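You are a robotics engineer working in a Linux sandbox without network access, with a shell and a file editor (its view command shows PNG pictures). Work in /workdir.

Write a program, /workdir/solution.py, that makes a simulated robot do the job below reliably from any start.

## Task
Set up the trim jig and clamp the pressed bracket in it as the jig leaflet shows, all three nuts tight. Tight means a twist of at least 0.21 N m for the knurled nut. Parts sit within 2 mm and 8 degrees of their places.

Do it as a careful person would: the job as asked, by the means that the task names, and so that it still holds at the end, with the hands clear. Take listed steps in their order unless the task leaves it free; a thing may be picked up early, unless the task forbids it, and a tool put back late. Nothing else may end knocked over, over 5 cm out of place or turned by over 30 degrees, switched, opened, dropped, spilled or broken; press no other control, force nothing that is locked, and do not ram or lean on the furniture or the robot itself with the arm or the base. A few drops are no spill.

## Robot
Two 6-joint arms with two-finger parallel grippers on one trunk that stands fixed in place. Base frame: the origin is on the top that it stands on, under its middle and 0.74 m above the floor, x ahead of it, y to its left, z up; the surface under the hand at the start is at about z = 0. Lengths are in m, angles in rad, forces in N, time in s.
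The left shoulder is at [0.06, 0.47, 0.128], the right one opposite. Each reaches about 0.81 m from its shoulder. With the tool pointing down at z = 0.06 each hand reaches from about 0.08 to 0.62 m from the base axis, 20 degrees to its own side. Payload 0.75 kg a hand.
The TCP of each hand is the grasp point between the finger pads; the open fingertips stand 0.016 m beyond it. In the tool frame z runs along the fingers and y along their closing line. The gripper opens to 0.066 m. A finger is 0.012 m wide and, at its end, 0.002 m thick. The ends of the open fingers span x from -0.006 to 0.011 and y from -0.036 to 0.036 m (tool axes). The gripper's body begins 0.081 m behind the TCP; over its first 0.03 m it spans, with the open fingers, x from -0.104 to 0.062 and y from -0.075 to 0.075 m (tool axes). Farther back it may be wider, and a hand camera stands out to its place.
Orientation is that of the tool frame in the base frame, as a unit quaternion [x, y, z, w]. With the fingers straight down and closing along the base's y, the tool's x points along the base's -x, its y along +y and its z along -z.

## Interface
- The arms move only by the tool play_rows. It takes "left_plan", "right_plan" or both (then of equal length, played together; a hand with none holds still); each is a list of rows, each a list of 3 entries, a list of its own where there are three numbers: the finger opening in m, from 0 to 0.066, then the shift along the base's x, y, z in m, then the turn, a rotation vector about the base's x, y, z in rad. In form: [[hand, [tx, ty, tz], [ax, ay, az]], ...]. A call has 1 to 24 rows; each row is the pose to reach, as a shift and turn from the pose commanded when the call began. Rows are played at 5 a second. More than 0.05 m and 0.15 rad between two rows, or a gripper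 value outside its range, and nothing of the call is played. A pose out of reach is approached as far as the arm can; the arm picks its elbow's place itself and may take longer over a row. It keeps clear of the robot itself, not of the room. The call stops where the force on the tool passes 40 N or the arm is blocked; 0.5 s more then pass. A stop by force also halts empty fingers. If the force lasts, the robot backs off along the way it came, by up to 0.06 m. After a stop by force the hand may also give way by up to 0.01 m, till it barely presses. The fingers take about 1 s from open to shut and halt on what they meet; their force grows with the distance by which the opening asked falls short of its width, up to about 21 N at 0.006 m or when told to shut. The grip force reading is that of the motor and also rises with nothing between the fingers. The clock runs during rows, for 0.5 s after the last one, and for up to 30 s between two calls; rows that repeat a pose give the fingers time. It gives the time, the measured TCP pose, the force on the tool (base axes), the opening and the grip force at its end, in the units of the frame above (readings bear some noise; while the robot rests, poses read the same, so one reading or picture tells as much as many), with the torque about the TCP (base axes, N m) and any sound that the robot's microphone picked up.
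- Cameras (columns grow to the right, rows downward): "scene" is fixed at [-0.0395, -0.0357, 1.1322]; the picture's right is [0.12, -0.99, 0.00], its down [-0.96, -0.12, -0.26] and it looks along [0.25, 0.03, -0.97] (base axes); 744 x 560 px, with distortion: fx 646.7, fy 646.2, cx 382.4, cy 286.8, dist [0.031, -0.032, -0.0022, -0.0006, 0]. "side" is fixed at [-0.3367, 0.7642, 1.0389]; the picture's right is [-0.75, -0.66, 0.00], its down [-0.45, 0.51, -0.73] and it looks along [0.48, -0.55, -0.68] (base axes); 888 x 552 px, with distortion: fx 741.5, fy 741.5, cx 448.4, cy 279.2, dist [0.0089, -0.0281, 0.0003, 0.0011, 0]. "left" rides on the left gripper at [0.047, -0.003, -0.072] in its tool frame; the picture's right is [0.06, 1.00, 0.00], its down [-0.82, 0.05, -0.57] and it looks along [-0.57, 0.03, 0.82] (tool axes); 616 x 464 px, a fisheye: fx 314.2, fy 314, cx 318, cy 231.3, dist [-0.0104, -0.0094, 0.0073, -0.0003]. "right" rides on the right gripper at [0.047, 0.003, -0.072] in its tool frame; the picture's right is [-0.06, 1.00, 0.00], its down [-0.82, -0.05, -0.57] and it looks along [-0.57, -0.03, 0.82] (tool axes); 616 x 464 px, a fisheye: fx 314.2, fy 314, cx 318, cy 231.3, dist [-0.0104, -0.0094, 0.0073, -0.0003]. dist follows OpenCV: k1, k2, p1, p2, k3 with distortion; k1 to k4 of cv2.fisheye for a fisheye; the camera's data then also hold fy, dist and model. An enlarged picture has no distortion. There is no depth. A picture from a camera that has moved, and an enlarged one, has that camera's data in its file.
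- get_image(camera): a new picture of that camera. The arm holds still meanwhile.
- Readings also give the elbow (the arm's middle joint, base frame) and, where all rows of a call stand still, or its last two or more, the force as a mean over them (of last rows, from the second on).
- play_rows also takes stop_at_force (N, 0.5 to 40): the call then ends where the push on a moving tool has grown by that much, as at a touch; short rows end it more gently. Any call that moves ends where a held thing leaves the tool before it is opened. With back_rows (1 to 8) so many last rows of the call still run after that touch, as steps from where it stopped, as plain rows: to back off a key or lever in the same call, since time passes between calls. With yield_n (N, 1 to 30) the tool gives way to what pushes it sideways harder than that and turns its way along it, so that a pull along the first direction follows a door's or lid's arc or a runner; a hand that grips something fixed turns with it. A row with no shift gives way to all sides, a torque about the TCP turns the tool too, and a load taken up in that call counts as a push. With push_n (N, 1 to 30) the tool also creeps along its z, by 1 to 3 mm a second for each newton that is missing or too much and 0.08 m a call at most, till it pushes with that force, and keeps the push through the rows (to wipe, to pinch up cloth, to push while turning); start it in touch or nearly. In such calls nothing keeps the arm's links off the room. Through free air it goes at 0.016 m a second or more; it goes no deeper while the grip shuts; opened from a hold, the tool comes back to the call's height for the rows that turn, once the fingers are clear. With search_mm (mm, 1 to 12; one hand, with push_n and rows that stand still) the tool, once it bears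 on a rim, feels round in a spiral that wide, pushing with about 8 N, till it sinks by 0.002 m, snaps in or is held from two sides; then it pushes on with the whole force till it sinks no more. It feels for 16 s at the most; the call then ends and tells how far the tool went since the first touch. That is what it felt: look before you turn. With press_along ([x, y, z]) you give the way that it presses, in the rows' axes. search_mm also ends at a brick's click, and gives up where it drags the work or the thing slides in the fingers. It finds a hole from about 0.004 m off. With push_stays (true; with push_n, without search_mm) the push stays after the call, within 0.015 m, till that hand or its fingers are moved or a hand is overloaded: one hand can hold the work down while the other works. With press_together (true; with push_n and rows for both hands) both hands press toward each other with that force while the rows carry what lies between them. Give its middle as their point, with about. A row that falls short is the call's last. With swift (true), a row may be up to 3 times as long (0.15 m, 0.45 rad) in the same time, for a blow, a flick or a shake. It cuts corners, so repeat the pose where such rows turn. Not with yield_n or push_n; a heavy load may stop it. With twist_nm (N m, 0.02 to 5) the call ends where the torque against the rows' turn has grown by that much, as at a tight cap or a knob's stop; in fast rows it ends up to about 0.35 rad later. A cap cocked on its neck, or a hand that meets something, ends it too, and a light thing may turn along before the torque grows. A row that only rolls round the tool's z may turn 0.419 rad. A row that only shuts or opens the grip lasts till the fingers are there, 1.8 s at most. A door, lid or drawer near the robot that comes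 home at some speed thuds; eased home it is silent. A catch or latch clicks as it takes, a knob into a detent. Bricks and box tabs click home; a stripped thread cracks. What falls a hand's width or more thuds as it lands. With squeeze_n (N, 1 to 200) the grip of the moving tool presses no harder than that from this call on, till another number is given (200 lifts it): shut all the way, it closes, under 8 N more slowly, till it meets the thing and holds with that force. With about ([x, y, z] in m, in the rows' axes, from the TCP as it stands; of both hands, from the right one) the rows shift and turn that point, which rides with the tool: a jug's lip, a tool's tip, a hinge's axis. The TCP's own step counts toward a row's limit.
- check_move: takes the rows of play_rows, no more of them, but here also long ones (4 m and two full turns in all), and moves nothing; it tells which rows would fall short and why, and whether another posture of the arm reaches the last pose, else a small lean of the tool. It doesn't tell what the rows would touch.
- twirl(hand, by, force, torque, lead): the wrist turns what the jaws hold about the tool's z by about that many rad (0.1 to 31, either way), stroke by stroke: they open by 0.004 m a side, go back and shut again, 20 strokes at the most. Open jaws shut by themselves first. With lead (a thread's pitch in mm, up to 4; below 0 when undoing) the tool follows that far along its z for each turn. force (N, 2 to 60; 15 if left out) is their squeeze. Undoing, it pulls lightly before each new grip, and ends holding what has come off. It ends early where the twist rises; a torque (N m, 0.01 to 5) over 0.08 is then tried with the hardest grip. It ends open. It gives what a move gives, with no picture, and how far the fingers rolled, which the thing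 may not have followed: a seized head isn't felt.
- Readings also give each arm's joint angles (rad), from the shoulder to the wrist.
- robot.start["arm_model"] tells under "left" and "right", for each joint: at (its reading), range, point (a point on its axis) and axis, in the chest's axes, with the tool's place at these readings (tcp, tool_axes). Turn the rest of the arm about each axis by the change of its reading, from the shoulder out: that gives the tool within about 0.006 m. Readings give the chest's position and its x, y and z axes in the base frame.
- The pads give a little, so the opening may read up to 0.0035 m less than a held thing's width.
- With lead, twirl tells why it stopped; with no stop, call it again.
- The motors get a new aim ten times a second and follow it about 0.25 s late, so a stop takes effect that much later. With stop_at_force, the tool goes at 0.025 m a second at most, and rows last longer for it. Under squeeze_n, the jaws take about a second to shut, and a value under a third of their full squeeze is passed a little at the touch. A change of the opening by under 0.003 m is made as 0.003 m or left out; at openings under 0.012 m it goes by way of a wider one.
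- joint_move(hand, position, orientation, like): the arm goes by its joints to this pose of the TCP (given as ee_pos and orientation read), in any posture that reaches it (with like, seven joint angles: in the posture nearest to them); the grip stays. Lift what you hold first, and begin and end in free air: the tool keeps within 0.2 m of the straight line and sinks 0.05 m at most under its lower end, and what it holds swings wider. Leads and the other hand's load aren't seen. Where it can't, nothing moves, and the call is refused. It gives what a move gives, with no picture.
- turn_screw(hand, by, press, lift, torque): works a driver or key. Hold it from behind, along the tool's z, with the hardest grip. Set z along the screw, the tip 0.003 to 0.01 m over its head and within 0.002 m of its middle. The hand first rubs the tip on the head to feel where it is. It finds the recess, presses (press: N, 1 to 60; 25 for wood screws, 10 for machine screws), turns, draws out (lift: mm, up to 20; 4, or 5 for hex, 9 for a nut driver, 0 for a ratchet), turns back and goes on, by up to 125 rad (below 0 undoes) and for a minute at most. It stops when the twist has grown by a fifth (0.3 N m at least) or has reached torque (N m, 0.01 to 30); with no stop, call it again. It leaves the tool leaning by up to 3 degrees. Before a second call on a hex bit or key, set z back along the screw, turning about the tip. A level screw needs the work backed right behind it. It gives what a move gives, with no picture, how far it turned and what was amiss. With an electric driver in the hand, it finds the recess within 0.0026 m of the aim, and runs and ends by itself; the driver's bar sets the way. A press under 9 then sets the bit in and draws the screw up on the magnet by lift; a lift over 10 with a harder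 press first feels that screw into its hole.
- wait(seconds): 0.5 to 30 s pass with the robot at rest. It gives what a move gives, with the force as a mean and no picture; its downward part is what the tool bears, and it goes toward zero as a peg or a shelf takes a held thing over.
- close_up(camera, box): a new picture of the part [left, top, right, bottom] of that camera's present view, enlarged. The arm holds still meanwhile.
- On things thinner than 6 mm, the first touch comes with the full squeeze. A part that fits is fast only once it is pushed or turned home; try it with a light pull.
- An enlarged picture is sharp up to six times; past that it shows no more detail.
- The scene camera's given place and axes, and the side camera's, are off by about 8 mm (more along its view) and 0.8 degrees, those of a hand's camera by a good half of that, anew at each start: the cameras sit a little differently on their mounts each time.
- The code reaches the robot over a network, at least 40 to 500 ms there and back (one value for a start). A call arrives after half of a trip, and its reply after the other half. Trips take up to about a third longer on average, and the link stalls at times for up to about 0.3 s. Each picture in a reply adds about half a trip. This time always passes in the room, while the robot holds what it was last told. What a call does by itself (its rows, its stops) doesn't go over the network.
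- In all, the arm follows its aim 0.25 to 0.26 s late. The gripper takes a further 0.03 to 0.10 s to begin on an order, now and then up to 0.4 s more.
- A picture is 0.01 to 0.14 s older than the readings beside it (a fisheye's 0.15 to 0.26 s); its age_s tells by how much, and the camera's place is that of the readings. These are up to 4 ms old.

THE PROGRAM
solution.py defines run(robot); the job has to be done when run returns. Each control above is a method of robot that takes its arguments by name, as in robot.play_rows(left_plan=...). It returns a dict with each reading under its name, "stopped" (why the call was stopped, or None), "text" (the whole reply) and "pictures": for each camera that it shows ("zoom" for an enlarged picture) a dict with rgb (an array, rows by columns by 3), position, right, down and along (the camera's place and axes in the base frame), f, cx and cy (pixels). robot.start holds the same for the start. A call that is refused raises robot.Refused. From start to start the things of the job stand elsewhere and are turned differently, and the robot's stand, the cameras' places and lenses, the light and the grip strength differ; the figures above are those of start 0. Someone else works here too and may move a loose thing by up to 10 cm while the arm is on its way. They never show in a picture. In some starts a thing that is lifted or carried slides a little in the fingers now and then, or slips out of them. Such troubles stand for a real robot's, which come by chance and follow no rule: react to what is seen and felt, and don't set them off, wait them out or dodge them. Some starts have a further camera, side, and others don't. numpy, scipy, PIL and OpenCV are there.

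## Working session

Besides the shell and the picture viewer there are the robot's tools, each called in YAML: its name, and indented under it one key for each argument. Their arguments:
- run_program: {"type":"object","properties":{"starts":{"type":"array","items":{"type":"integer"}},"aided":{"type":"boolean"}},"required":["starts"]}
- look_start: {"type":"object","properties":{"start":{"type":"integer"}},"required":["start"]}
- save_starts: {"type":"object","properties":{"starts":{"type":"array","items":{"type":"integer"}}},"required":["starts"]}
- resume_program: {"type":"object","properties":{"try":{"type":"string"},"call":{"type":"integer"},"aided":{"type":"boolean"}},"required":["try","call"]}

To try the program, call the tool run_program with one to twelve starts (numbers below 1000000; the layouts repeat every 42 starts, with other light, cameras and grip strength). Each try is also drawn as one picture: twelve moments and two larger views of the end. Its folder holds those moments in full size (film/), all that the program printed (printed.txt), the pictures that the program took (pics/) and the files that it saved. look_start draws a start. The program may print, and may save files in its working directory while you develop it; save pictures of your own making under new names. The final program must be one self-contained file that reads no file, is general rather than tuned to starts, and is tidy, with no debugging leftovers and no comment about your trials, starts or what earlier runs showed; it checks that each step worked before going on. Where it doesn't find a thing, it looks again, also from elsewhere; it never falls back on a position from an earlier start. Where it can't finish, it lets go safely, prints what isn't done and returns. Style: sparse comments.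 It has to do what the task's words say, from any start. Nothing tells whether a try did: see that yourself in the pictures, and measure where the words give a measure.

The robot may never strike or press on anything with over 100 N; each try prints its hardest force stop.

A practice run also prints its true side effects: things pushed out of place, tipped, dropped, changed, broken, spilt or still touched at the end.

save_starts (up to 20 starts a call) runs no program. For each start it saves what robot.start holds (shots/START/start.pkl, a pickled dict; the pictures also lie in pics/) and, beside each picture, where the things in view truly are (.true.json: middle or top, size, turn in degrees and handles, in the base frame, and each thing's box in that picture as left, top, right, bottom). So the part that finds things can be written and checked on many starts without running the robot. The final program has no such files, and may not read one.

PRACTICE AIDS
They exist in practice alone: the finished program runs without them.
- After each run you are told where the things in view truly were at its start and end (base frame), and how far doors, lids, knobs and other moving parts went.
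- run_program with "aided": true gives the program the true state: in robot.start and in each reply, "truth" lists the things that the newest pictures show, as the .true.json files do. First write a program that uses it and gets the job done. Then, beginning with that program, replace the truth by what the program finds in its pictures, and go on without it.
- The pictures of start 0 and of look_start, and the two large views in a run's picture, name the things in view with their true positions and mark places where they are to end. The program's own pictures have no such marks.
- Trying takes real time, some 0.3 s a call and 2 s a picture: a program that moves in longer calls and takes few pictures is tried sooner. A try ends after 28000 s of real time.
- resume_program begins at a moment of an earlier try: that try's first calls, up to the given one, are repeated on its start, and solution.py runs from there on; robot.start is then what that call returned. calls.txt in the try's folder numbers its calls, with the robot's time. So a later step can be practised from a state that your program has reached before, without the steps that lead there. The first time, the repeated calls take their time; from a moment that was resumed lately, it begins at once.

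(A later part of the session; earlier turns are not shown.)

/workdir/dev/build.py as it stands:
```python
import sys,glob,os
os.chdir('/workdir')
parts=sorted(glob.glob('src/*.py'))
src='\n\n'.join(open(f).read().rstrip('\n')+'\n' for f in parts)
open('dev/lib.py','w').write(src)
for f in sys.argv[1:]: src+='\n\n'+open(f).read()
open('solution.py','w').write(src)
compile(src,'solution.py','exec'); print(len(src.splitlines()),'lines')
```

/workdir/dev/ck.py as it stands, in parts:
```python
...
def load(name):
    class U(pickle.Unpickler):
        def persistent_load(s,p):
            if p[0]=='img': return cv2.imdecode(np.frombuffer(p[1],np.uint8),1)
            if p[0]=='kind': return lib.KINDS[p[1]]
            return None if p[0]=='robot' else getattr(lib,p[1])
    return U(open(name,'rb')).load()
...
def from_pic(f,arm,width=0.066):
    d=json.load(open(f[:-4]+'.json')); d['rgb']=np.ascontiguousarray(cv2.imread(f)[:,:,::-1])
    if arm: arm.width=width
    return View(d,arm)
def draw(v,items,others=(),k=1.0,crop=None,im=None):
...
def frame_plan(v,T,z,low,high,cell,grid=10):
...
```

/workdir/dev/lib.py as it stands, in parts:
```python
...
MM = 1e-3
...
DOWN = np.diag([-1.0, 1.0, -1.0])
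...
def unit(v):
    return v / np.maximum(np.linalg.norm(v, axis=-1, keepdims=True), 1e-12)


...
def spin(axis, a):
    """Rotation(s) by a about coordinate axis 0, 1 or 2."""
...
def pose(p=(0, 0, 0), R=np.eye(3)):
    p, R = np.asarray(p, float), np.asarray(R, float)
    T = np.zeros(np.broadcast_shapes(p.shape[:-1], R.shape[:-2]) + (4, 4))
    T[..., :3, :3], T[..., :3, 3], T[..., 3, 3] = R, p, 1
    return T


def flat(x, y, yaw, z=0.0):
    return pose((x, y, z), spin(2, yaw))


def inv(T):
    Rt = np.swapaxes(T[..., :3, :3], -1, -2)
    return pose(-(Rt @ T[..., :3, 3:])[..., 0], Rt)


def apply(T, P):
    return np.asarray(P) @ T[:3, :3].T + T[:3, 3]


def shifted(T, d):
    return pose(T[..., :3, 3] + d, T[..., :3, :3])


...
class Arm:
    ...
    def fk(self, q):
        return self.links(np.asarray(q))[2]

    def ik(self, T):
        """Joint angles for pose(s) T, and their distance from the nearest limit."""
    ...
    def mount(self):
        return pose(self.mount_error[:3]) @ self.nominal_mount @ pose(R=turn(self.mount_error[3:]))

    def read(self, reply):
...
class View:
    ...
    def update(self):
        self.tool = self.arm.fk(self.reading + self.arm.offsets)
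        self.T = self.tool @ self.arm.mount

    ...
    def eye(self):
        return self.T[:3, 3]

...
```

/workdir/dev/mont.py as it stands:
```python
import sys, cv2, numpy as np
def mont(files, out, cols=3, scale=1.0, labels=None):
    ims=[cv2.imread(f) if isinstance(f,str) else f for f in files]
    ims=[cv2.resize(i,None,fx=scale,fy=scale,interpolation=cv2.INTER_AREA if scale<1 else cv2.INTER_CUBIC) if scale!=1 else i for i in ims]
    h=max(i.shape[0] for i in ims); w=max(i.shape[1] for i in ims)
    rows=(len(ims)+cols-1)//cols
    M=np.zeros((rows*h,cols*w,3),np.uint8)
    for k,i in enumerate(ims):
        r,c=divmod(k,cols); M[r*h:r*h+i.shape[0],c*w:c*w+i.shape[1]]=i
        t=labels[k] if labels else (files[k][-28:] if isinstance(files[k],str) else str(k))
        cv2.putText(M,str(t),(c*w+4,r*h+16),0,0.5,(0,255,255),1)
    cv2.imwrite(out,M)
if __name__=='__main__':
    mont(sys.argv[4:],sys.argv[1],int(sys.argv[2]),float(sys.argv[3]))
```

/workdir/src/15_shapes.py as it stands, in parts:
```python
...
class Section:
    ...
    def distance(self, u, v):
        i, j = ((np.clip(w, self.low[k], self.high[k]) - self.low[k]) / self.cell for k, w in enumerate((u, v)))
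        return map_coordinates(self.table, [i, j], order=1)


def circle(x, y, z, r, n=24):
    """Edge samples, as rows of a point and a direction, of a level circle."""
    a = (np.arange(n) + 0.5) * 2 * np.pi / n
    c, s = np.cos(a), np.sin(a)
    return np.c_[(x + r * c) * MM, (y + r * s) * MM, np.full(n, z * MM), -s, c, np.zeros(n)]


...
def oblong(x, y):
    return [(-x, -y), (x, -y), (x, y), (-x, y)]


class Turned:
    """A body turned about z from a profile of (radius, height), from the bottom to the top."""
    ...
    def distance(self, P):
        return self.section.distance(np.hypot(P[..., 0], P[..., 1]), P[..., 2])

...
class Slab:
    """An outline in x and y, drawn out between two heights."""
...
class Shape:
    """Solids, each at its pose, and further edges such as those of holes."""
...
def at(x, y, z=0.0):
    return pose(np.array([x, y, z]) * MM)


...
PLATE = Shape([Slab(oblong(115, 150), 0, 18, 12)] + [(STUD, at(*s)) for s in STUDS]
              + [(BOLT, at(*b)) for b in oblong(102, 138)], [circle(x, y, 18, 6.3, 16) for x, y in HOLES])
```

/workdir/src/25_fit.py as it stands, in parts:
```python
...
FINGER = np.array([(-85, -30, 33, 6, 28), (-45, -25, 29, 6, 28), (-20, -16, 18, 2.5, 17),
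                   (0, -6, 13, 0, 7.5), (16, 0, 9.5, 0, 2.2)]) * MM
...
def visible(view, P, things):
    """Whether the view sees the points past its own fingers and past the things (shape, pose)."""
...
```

View /workdir/v/m1.png

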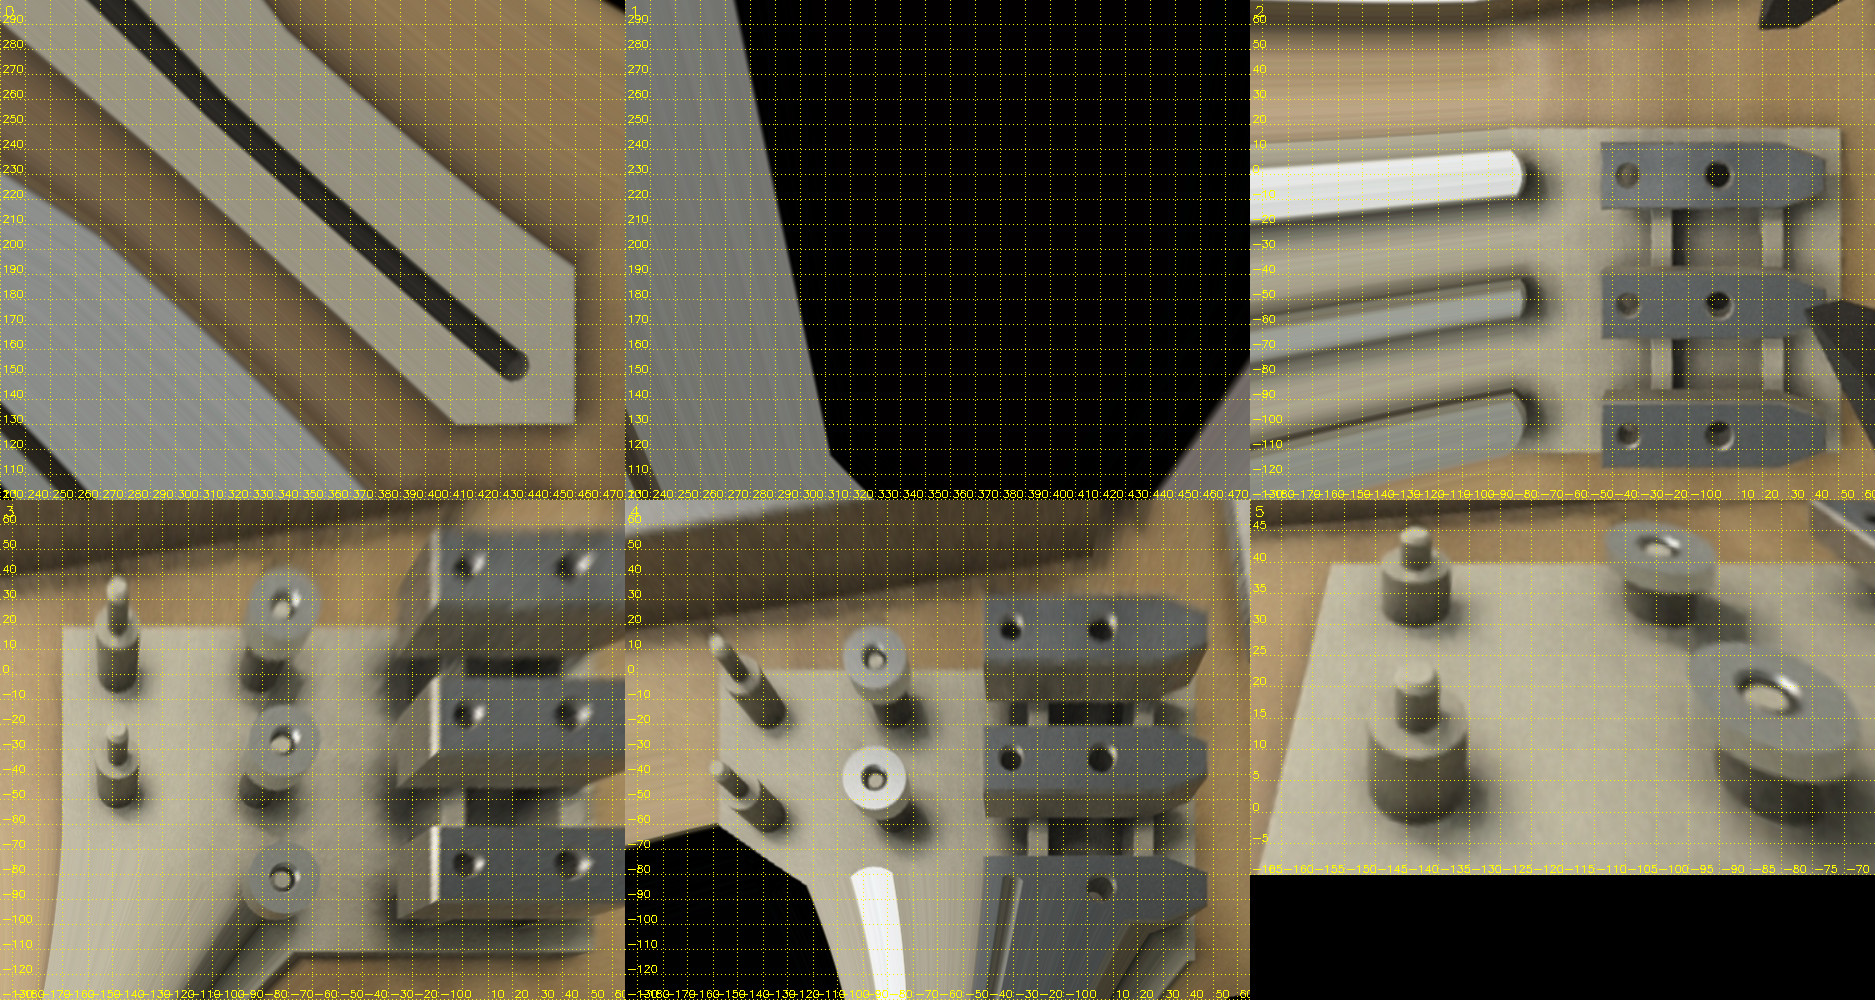

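```bash
cd /workdir
cat >> src/15_shapes.py <<'EOF'

RACK_HOLES = [(x, y) for x in (-81, -27, 27, 81) for y in (-54, 0, 54)]
RACK = Shape([Slab(oblong(106, 78), 0, 19, 10)], [circle(x, y, 19, 6.5, 16) for x, y in RACK_HOLES])
PEDESTAL, SPIKE = Turned([(8, 4), (8, 15), (3.3, 15), (3.3, 19)]), Turned([(8, 4), (8, 14), (3.3, 14), (3.3, 22)])
RAIL = Slab(oblong(4, 58), 4, 15, 8)
TRAY = Shape([Slab(oblong(105, 65), 0, 4, 6), (RAIL, at(35, 0)), (RAIL, at(75, 0))]
             + [(solid, at(x, y)) for solid, x in ((PEDESTAL, -27), (SPIKE, -83)) for y in (-46, 0, 46)])
LEAFLET = Shape([(Slab([(0, 2), (148, 259), (185, 2)], -210, 210, 10), pose(R=spin(0, np.pi / 2)))])
MAST = Shape([Turned([(50, 0), (50, 42), (36, 42), (36, 100)]),
              (Turned([(20, 0), (20, 500)]), pose((-0.004, 0, 0.09), spin(1, -0.33)))])
SHOULDER = Shape([Turned([(108, 0), (108, 14), (66, 14), (66, 70), (55, 70), (55, 160)]),
                  (Slab(oblong(70, 55), 0, 65, 50), at(-140, 0))])
EOF
cat > src/40_world.py <<'EOF'
# ---------------------------------------------------------------- the room, and moving in it

FAR = 0.025


def shell(low, high, step):
    """Points on the faces of a box."""
    grid = np.stack(np.meshgrid(*(np.linspace(a, b, int(np.ceil((b - a) / step)) + 1) for a, b in zip(low, high))), -1)
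    grid = grid.reshape(-1, 3)
    return grid[(np.isclose(grid, low) | np.isclose(grid, high)).any(1)]


def finger_points():
    points = []
    for z in np.array([16, 13, 10, 6, 1, -5, -12, -20, -29, -39, -50, -62, -74]) * MM:
        x0, x1, y0, y1 = (np.interp(z, FINGER[:, 0], column) for column in FINGER.T[1:])
        step = 3.5 * MM + (16 * MM - z) / 9
        ring = shell((x0, y0, 0), (x1, y1, 1), step)[:0] if step > 1 else shell((x0, y0, 0), (x1, y1, 2 * step), step)
        points.append(ring[np.isclose(ring[:, 2], step)] * (1, 1, 0) + z * Z)
    return np.vstack(points)


FINGER_POINTS = finger_points()
BODY_POINTS = np.vstack([shell((-36, -75, -108), (36, 75, -78), 15), shell((-110, -26, -138), (-36, 26, -93), 15),
                         shell((36, -18, -95), (63, 18, -71), 13)]) * MM


def hand_points(opening):
    """Points on the hand in the tool frame, and the room that each needs beyond what a fingertip needs."""
    finger = FINGER_POINTS + Y * opening / 2
    points = np.vstack([finger, finger * (1, -1, 1), BODY_POINTS])
    return points, np.clip(-0.07 * points[:, 2], 0, 6 * MM)


class Part:
    def __init__(self, kind, T):
        self.kind, self.T, self.seat = kind, T, None

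    @property
    def middle(self):
        return apply(self.T, self.kind.shape.middle)


class World:
    """What is known to stand where."""

    def __init__(self, arms):
        self.robot_body = [(MAST, pose())] + [(SHOULDER, pose(arm.base * (1, 1, 0))) for arm in arms]
        self.fixtures = {LEAFLET: flat(0.49, -0.05, 0)}
        self.parts = []
        self.right_wall, self.far_wall = -0.60, 0.72

    @property
    def plate(self):
        return self.fixtures[PLATE]

    def things(self, *without):
        return (self.robot_body + list(self.fixtures.items())
                + [(part.kind.shape, part.T) for part in self.parts if part not in without])

    def gaps(self, P, *without):
        """Distance from each point to the nearest thing, cut off at FAR."""
        gap = np.minimum(P[..., 2], FAR)
        for shape, T in self.things(*without):
            middle = apply(T, shape.middle)
            near = P[..., 2] < middle[2] + np.abs(T[2, :3]) @ (shape.box[1] - shape.middle) + FAR
            for k in (0, 1):
                near &= np.abs(P[..., k] - middle[k]) < shape.radius + FAR
            if near.any():
                gap[near] = np.minimum(gap[near], shape.distance(apply(inv(T), P[near]), FAR))
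        return gap

    def room(self, arm, q, opening, *without, load=None):
        """The least clearance of the arm, and of points that it carries, at each set of joint angles."""
        _, fore, tool = arm.links(np.atleast_2d(q))
        points, need = hand_points(opening)
        if load is not None:
            points, need = np.vstack([points, load]), np.r_[need, np.zeros(len(load))]
        P = points @ np.swapaxes(tool[:, :3, :3], 1, 2) + tool[:, None, :3, 3]
        gap = self.gaps(P, *without)
        gap = np.minimum(gap, np.minimum(P[..., 1] - self.right_wall, self.far_wall - P[..., 0]))
        gap = np.where(gap < FAR, gap - need, FAR).min(1)
        links = np.concatenate([T[:, None, :3, 3] + T[:, None, :3, 2] * along[:, None] for T, along in
                                ((tool, np.linspace(-0.13, -0.22, 5)), (fore, np.linspace(0.1, 0.3, 8)))], 1)
        ball = np.vstack([np.eye(3), -np.eye(3)]) * 0.03
        wide = self.gaps(links[:, :, None] + ball, *without).min((1, 2))
        return np.minimum(gap, np.where(wide < FAR, wide - 0.012, FAR))


def resampled(path, arm):
    """Joint angles along a path of waypoints, close enough together to check for collisions."""
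    out = []
    for a, b in zip(path, path[1:]):
        sweep = np.abs(b - a) @ np.array([0.55, 0.55, 0.45, 0.25, 0.25, 0.12])
        out.append(np.linspace(a, b, int(sweep / 0.015) + 2))
    return np.vstack(out)


def raised(arm, q, rise):
    """Joint angles with the hand higher up, and drawn in where the reach asks for it."""
    T = arm.fk(q)
    inward = unit((arm.base - T[:3, 3]) * (1, 1, 0))
    options, margin = arm.ik(shifted(T, rise * Z + np.linspace(0, rise, 6)[:, None] * inward))
    return options[(margin > 0).argmax()] if (margin > 0).any() else None


def route(world, arm, start, goal, opening, *without, load=None):
    """Waypoints from start to goal with the most room, or None."""
    ends = world.room(arm, np.array([start, goal]), opening, *without, load=load)
    high = lambda q: np.r_[q[0], arm.ik(pose(arm.base * (1, 1, 0) + (0.27, 0, 0.26), DOWN))[0][1:5], q[5]]
    best = (-np.inf, None)
    for level, home in ((0, 0), (0.11, 0), (0.14, 0), (0.18, 0), (0.23, 0), (0.18, 1), (0.23, 1)):
        a, b = (raised(arm, q, max(level - arm.fk(q)[2, 3], 0)) if level else q for q in (start, goal))
        if a is None or b is None:
            continue
        path = [start, a] + [high(a), high(b)] * home + [b, goal]
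        points = resampled(path, arm)
        tcp = arm.fk(points)[:, :3, 3]
        wanted = np.minimum(0.018, np.minimum(*(end + 0.25 * np.linalg.norm(tcp - tcp[i], axis=1) - 3 * MM
                                                for end, i in zip(ends, (0, -1)))))
        room = world.room(arm, points, opening, *without, load=load)
        spare = (room - wanted).min()
        if spare > best[0] and room.min() > min(ends.min(), 4 * MM) - 2 * MM:
            best = spare, [q for q, before in zip(path[1:], path) if np.abs(q - before).max() > 1e-3] or [goal]
        if best[0] >= 0:
            break
    return best[1]


def view_poses(arm, point, distance, steepness, headings):
    """Tool poses from which the camera sees the point, clear of the fingers, from these directions."""
    R = spin(2, headings) @ spin(1, steepness + 0.38 - np.pi / 2) @ DOWN
    sight = spin(2, headings) @ np.array([np.cos(steepness), 0, -np.sin(steepness)])
    return pose(point - distance * sight - R @ arm.mount[:3, 3], R)
EOF
python3 - <<'EOF'
s=open('src/40_world.py').read()
s=s.replace("ring = shell((x0, y0, 0), (x1, y1, 1), step)[:0] if step > 1 else shell((x0, y0, 0), (x1, y1, 2 * step), step)\n        points.append(ring[np.isclose(ring[:, 2], step)] * (1, 1, 0) + z * Z)","points.append(np.c_[(ring := shell((x0, y0), (x1, y1), step)), np.full(len(ring), z)])")
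s=s.replace("grid = grid.reshape(-1, 3)","grid = grid.reshape(-1, len(low))")
open('src/40_world.py','w').write(s)
EOF
python3 dev/build.py; cd dev; cat > m6.py <<'EOF'
from ck import *
import time,copy
arms,cal,sc,tr=load('../runs/010_start1/ck.pkl'); W=World(arms)
proto=cal.sightings[0][0]
print(len(hand_points(0.03)[0]))
xs,ys=np.arange(-0.05,0.68,0.01),np.arange(-0.85,0.56,0.01)
P=np.stack(np.broadcast_arrays(xs[:,None],ys[None],0.015),-1).reshape(-1,3)
cnt=np.zeros(len(P)); good=np.zeros(len(P))
def poses(a):
    out=[]
    for az,r,yaw,tilt in ([(d,0.30,90,-15) for d in (-5,-25,-45,-65,-85)]+[(d,0.42,-90,-15) for d in (-80,-62,-44)]+[(-25,.42,0,-25),(-5,.42,0,-25),(-20,.25,0,-25),(-60,.25,0,-25)] if a.side>0 else
                       [(d,0.30,-90,-15) for d in (85,65,45,25,5)]+[(0,0.32,-60,5),(5,.42,0,-25),(25,.42,0,-25)]+[(d,0.42,90,-15) for d in (44,62,80)]+[(60,.25,0,-25)]):
        A=spin(2,np.radians(az)); out.append(pose(a.base*(1,1,0)+A[:,0]*r+0.22*Z,A@spin(2,np.radians(yaw))@spin(1,-np.radians(tilt))@DOWN))
    return out
for a in arms:
    last=None
    for T in poses(a):
        q,m=a.ik(T); v=copy.copy(proto); v.arm=a; v.reading=q-a.offsets; v.width=0.066; v.update()
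        d=P-v.eye; ok=visible(v,P,W.things())&(np.linalg.norm(d,axis=1)<0.45)
        cnt+=ok; t=time.time(); r=route(W,a,last,q,0.066) if last is not None else [0]; last=q
        print(a.name,T[:3,3],round(m,2),W.room(a,q,0.066)*1e3,r and len(r),round(time.time()-t,2),ok.sum())
im=cv2.applyColorMap((np.minimum(cnt,6).reshape(len(xs),-1)[::-1,::-1]*42).astype(np.uint8),cv2.COLORMAP_JET)
cv2.imwrite('../v/m1.png',cv2.resize(im,None,fx=5,fy=5,interpolation=cv2.INTER_NEAREST))
EOF
python3 m6.py
```

```text
923 lines
646
left [0.36 0.44 0.22] 0.55 [25.] 1 0.0 1343
left [0.33 0.34 0.22] 0.55 [25.] 1 0.0 1682
left [0.27 0.26 0.22] 0.55 [25.] 1 0.0 1976
left [0.19 0.2  0.22] 0.55 [25.] 1 0.0 1967
left [0.09 0.17 0.22] 0.55 [25.] 1 0.0 1757
left [0.13 0.06 0.22] 0.48 [25.] 1 0.01 1653
left [0.26 0.1  0.22] 0.48 [25.] 1 0.0 1989
left [0.36 0.18 0.22] 0.48 [25.] 1 0.0 1787
left [0.44 0.29 0.22] -0.07 [25.] 1 0.01 1738
left [0.48 0.43 0.22] -0.07 [25.] 1 0.0 1429
left [0.29 0.38 0.22] 0.2 [25.] 1 0.0 1946
left [0.19 0.25 0.22] 0.2 [25.] 1 0.0 2086
right [ 0.09 -0.17  0.22] 0.55 [25.] 1 0.0 1651
right [ 0.19 -0.2   0.22] 0.55 [25.] 1 0.0 1893
right [ 0.27 -0.26  0.22] 0.55 [25.] 1 0.0 1935
right [ 0.33 -0.34  0.22] 0.55 [25.] 1 0.0 1754
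right [ 0.36 -0.44  0.22] 0.55 [6.45] 1 0.0 1959
right [ 0.38 -0.47  0.22] 0.62 [25.] 1 0.0 1755
right [ 0.48 -0.43  0.22] -0.07 [25.] 1 0.0 1919
right [ 0.44 -0.29  0.22] -0.07 [25.] 1 0.0 1745
right [ 0.36 -0.18  0.22] 0.48 [25.] 1 0.01 1607
right [ 0.26 -0.1   0.22] 0.48 [25.] 1 0.0 1935
right [ 0.13 -0.06  0.22] 0.48 [25.] 1 0.0 1683
right [ 0.19 -0.25  0.22] 0.2 [25.] 1 0.01 1998
```

View /workdir/v/m1.png

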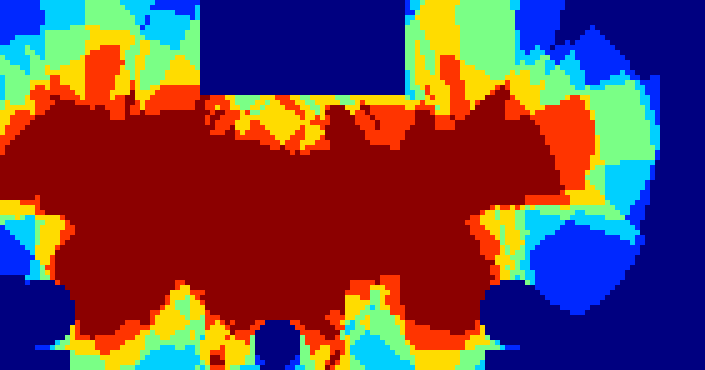

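```bash
cd /workdir; wc -l src/*.py dev/*.py; cat src/00_head.py src/10_arm.py
```

```text
    84 src/00_head.py
   219 src/10_arm.py
   156 src/15_shapes.py
   112 src/20_view.py
    99 src/25_fit.py
   108 src/30_calib.py
   133 src/40_world.py
     8 dev/build.py
    36 dev/calfit.py
    35 dev/calfit2.py
     7 dev/calfit3.py
    29 dev/calfit4.py
    17 dev/camlib.py
    45 dev/ck.py
    35 dev/devlog.py
    27 dev/fr.py
    27 dev/k2.py
    26 dev/kin.py
   923 dev/lib.py
    12 dev/m1.py
    14 dev/m2.py
    13 dev/m3.py
    38 dev/m4.py
    17 dev/m5.py
    23 dev/m6.py
    14 dev/mont.py
    17 dev/plot.py
    56 dev/pnp0.py
    41 dev/t1.py
    47 dev/t2.py
     8 dev/truth.py
    12 dev/vload.py
    37 dev/x0.py
     9 dev/x1.py
    36 dev/x2.py
     7 dev/x3.py
  2527 total
"""Sets up the trim jig and clamps the bracket in it, in the leaflet's order."""
import cv2
import numpy as np
from scipy.ndimage import grey_dilation, grey_opening, map_coordinates
from scipy.optimize import least_squares
from scipy.spatial.transform import Rotation

MM = 1e-3
X, Y, Z = np.eye(3)
DOWN = np.diag([-1.0, 1.0, -1.0])


class Trouble(Exception):
    """A step did not work out."""


# ---------------------------------------------------------------- poses

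def unit(v):
    return v / np.maximum(np.linalg.norm(v, axis=-1, keepdims=True), 1e-12)


def turn(w):
    return Rotation.from_rotvec(w).as_matrix()


def turn_of(R):
    return Rotation.from_matrix(R).as_rotvec()


def spin(axis, a):
    """Rotation(s) by a about coordinate axis 0, 1 or 2."""
    a = np.asarray(a, float)
    R = np.zeros(a.shape + (3, 3))
    i, j = (axis + 1) % 3, (axis + 2) % 3
    R[..., axis, axis] = 1
    R[..., i, i] = R[..., j, j] = np.cos(a)
    R[..., j, i] = np.sin(a)
    R[..., i, j] = -np.sin(a)
    return R


def pose(p=(0, 0, 0), R=np.eye(3)):
    p, R = np.asarray(p, float), np.asarray(R, float)
    T = np.zeros(np.broadcast_shapes(p.shape[:-1], R.shape[:-2]) + (4, 4))
    T[..., :3, :3], T[..., :3, 3], T[..., 3, 3] = R, p, 1
    return T


def flat(x, y, yaw, z=0.0):
    return pose((x, y, z), spin(2, yaw))


def inv(T):
    Rt = np.swapaxes(T[..., :3, :3], -1, -2)
    return pose(-(Rt @ T[..., :3, 3:])[..., 0], Rt)


def apply(T, P):
    return np.asarray(P) @ T[:3, :3].T + T[:3, 3]


def shifted(T, d):
    return pose(T[..., :3, 3] + d, T[..., :3, :3])


def twist(x):
    return pose(x[:3], turn(x[3:6]))


def yaw_of(T):
    return np.arctan2(T[1, 0], T[0, 0])


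def angle(a, b):
    return np.arccos(np.clip(unit(a) @ unit(b), -1, 1))


def frame_along(z, x=X):
    """Rotation whose third axis is z and whose first axis is nearest to x."""
    z = unit(np.asarray(z, float))
    y = np.cross(z, x if abs(unit(x) @ z) < 0.999 else Y)
    y = unit(y)
    return np.column_stack([np.cross(y, z), y, z])
# ---------------------------------------------------------------- arms

UPPER, CRANK, FOREARM, HAND = 0.3, 0.0595, 0.3, 0.1998
Q_LOW = np.array([-2.6, -1.5, 0.50, -2.2, 0.22, -2.93])
Q_HIGH = np.array([2.6, 1.16, 2.85, 2.2, 2.10, 2.93])
OPEN = 0.066
SLIP = np.array([0.9, 1.5, 1.5, 2.2, 2.0, 1.5]) * MM
TRUST = np.array([0.7, 0.8, 0.7, 0.5, 0.5, 0.5])
SUBSETS = (np.arange(1, 64)[:, None] >> np.arange(6) & 1).astype(bool)


class Arm:
    """One arm. Joint angles and poses are the true ones: the readings plus calibrated offsets."""

    def __init__(self, robot, name):
        self.robot, self.name = robot, name
        start = robot.start
        model = start['arm_model'][name]
        chest = np.array(start['chest position'])
        self.base = np.array(model['point'][1]) + np.round(chest, 3)
        self.side = np.sign(self.base[1])
        self.signs = np.array([-1, 1, 1, -1, 1, -1.0]) if model['axis'][0][2] < 0 else np.ones(6)
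        tool = pose(np.array(model['tcp']) + chest, np.array(model['tool_axes']).T)
        self.nominal_mount = inv(tool) @ given_pose(start['pictures'][name])
        self.nominal_mount[:3, :3] = Rotation.from_matrix(self.nominal_mount[:3, :3]).as_matrix()
        self.offsets, self.mount_error = np.zeros(6), np.zeros(6)
        self.opening = start[name + '_grip_width']
        self.load = 0.0
        self.read(start)
        self.lose_track()

    def links(self, q):
        """Frames of the upper arm, the forearm and the tool."""
        R1 = spin(2, q[..., 0]) @ spin(1, q[..., 1])
        R2 = R1 @ spin(1, q[..., 2])
        R = R2 @ spin(2, q[..., 3]) @ spin(1, q[..., 4]) @ spin(2, q[..., 5])
        elbow = self.base + R1 @ np.array([CRANK, 0, UPPER])
        tcp = elbow + R2[..., 2] * FOREARM + R[..., 2] * HAND
        return pose(self.base, R1), pose(elbow, R2), pose(tcp, R)

    def fk(self, q):
        return self.links(np.asarray(q))[2]

    def ik(self, T):
        """Joint angles for pose(s) T, and their distance from the nearest limit."""
        R = T[..., :3, :3]
        w = T[..., :3, 3] - R[..., 2] * HAND - self.base
        upper, crank = np.hypot(UPPER, CRANK), np.arctan2(CRANK, UPPER)
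        cos = ((w ** 2).sum(-1) - upper ** 2 - FOREARM ** 2) / (2 * upper * FOREARM)
        bend = np.arccos(np.clip(cos, -1, 1))
        q0 = np.arctan2(w[..., 1], w[..., 0])
        q1 = (np.arctan2(np.hypot(w[..., 0], w[..., 1]), w[..., 2]) - crank
              - np.arctan2(FOREARM * np.sin(bend), upper + FOREARM * np.cos(bend)))
        M = np.swapaxes(spin(2, q0) @ spin(1, q1 + bend + crank), -1, -2) @ R
        q = np.stack([q0, q1, bend + crank, np.arctan2(M[..., 1, 2], M[..., 0, 2]),
                      np.arccos(np.clip(M[..., 2, 2], -1, 1)),
                      np.arctan2(M[..., 2, 1], -M[..., 2, 0])], -1)
        return q, np.minimum(q - Q_LOW, Q_HIGH - q).min(-1)

    def jacobian(self, q, point=None):
        _, fore, tool = self.links(q)
        point = tool[:3, 3] if point is None else point
        wrist = fore[:3, 3] + fore[:3, 2] * FOREARM
        axes = np.array([Z, fore[:3, 1], fore[:3, 1], fore[:3, 2],
                         fore[:3, :3] @ spin(2, q[3])[:, 1], tool[:3, 2]])
        pivots = np.array([self.base, self.base, fore[:3, 3], wrist, wrist, wrist])
        return np.vstack([np.cross(axes, point - pivots).T, axes.T])

    @property
    def q(self):
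        return self.reading + self.offsets

    @property
    def tool(self):
        return self.fk(self.q)

    @property
    def mount(self):
        return pose(self.mount_error[:3]) @ self.nominal_mount @ pose(R=turn(self.mount_error[3:]))

    def read(self, reply):
        q = np.delete(reply[self.name + '_joint angles'], 2) * self.signs
        J = self.jacobian(q)[:3]
        miss = reply[self.name + '_ee_pos'] - self.fk(q)[:3, 3]
        self.reading = q + np.linalg.solve(J.T @ J + 0.02 * np.eye(6), J.T @ miss)
        self.width = reply[self.name + '_grip_width']
        self.force = np.array(reply[self.name + '_ft_force'])
        self.reply = reply

    def slack(self, q):
        """How far each joint hangs from its aim under gravity, and half its dead band."""
        upper, fore, tool = self.links(q)
        out = spin(2, q[0])[:, 0]
        elbow, tip = (fore[:3, 3] - self.base) @ out, (tool[:3, 3] - self.base) @ out
        wrist = elbow + FOREARM * fore[:3, 2] @ out
        torque = 9.81 * (0.65 * elbow + 0.845 * wrist + 0.30 * tip) - 6.0
        sag = np.array([0.3, 22.5 + 3.3 * torque, 6.0, 0.5, 0.3, 0.3]) * MM
        band = np.array([3.2, 19.5 + 2.0 * torque, 8.0, 3.0, 3.6, 3.4]) * MM
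        return sag + self.give(q, -9.81 * self.load * Z), band

    def give(self, q, force, point=None):
        """Joint deflection under a force on the tool."""
        return self.jacobian(q, point)[:3].T @ force / np.array([250, 265, 227, 80, 90, 60.0])

    def sync(self, q):
        """Goes to q by an absolute move, after which the commanded pose is known."""
        aim = q - self.offsets - self.slack(q)[0]
        T = self.fk(aim)
        self.read(self.robot.joint_move(
            hand=self.name, position=T[:3, 3].tolist(), like=np.insert(aim * self.signs, 2, 0).tolist(),
            orientation=Rotation.from_matrix(T[:3, :3]).as_quat().tolist()))
        self.aim, self.command, self.wander, self.lost = aim, T, np.zeros(6), False

    def lose_track(self):
        """After a move that the robot ended or steered itself, the commanded pose can only be guessed."""
        self.aim = self.reading - self.slack(self.q)[0]
        self.command, self.wander, self.lost = self.fk(self.aim), np.zeros(6), True

    def play(self, aims, openings=None, **options):
        """Plays joint aims as rows. Returns why the call was stopped, or None."""
        openings = [self.opening] * len(aims) if openings is None else openings
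        steps, last = [], self.aim
        for aim, opening in zip(aims, openings):
            n = 1
            while True:
                between = np.linspace(last, aim, n + 1)
                T = self.fk(between)
                excess = max(np.linalg.norm(np.diff(T[:, :3, 3], axis=0), axis=1).max() / 0.048,
                             np.linalg.norm(turn_of((T[1:] @ inv(T[:-1]))[:, :3, :3]), axis=1).max() / 0.146)
                if excess <= 1:
                    break
                n = max(n + 1, int(n * excess))
            steps += [(q, opening) for q in between[1:]]
            last = aim
        for i in range(0, len(steps), 24):
            A, chunk = self.command, steps[i:i + 24]
            rows = [[float(opening), (B[:3, 3] - A[:3, 3]).round(4).tolist(),
                     turn_of(B[:3, :3] @ A[:3, :3].T).round(4).tolist()]
                    for B, opening in ((self.fk(aim), opening) for aim, opening in chunk)]
            self.read(self.robot.play_rows(**{self.name + '_plan': rows}, **options))
            self.aim, self.opening = chunk[-1]
            self.command = pose(A[:3, 3] + rows[-1][1], turn(rows[-1][2]) @ A[:3, :3])
            if self.reply['stopped']:
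                self.lose_track()
                return self.reply['stopped']
        return None

    def aim_for(self, q, way):
        """The aim that drags each joint to q in the given direction."""
        sag, band = self.slack(q)
        return q - self.offsets - sag - self.wander + way * band

    def follow(self, path, opening=None, push=None, **options):
        """Follows joint waypoints, leading each joint by its dead band."""
        aims, last, way = [], self.q, np.zeros(6)
        for q in path:
            moving = np.abs(q - last) > 0.6 * MM
            way = np.where(moving, np.sign(q - last), way)
            if not aims:
                aims.append(self.aim_for(last, 0.8 * way))
            aims.append(self.aim_for(q, way))
            last = np.where(moving, q, last)
        if push is not None:
            aims += [aims[-1] + self.give(q, push) * f for f in (0.5, 1.0)]
        aims.append(aims[-1])
        stopped = self.play(aims, None if opening is None else [opening] * len(aims), **options)
        if push is None and not stopped:
            self.learn(q, way)
        return stopped

    def learn(self, q, way):
        limit = np.inf if self.lost else 15 * MM
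        self.wander = np.clip(self.wander + (self.q - q) * np.abs(way) * TRUST, -limit, limit)

    def line(self, T, step=0.03, start=None):
        """Joint waypoints on the straight line to pose T."""
        A = self.tool if start is None else start
        d, w = T[:3, 3] - A[:3, 3], turn_of(T[:3, :3] @ A[:3, :3].T)
        n = int(max(np.linalg.norm(d) / step, np.linalg.norm(w) / (3 * step))) + 1
        f = np.arange(1, n + 1)[:, None] / n
        q, margin = self.ik(pose(A[:3, 3] + f * d, turn(f * w) @ A[:3, :3]))
        if margin.min() < -0.09:
            raise Trouble('a pose is out of reach')
        return list(q)

    def miss(self, T, point):
        return np.r_[apply(T, point) - apply(self.tool, point), turn_of(T[:3, :3] @ self.tool[:3, :3].T)]

    def nudge(self, T, point, tolerance):
        """One small move toward T. Joints stick and slip, so only those that are worth it are moved."""
        J = self.jacobian(self.q, apply(self.tool, point))
        Jw, error = J / tolerance[:, None], self.miss(T, point) / tolerance
        best = (np.inf, None, None)
        for joints in SUBSETS:
            step = np.zeros(6)
            step[joints] = np.linalg.solve(Jw[:, joints].T @ Jw[:, joints] + np.eye(joints.sum()) * 100,
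                                           Jw[:, joints].T @ error)
            aim = np.where(joints, self.aim_for(self.q + step, np.sign(step)), self.aim)
            travel = np.linalg.norm(J[:3] @ (aim - self.aim))
            cost = (((Jw @ step - error) ** 2).sum() + ((Jw * SLIP * joints) ** 2).sum()
                    + min(travel, 0.015) * 0.06 * MM / tolerance[0] ** 2)
            best = min(best, (cost, step, aim), key=lambda b: b[0])
        goal = self.q + best[1]
        stopped = self.play([best[2]] * 2)
        if not stopped:
            self.learn(goal, np.sign(best[1]))
        return stopped

    def settle(self, T, point=(0, 0, 0), across=0.6 * MM, along=1.0 * MM, lean=0.015, tries=8):
        """Small corrections till the given point of the tool is where pose T puts it."""
        for _ in range(tries + 1):
            miss = self.miss(T, point)
            if np.hypot(*miss[:2]) < across and abs(miss[2]) < along and np.linalg.norm(miss[3:]) < lean:
                return True
            if _ == tries or self.nudge(T, point, np.array([across, across, along, lean, lean, lean])):
                return False

    def grip(self, opening, **options):
        return self.play([self.aim], [opening], **options)
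```

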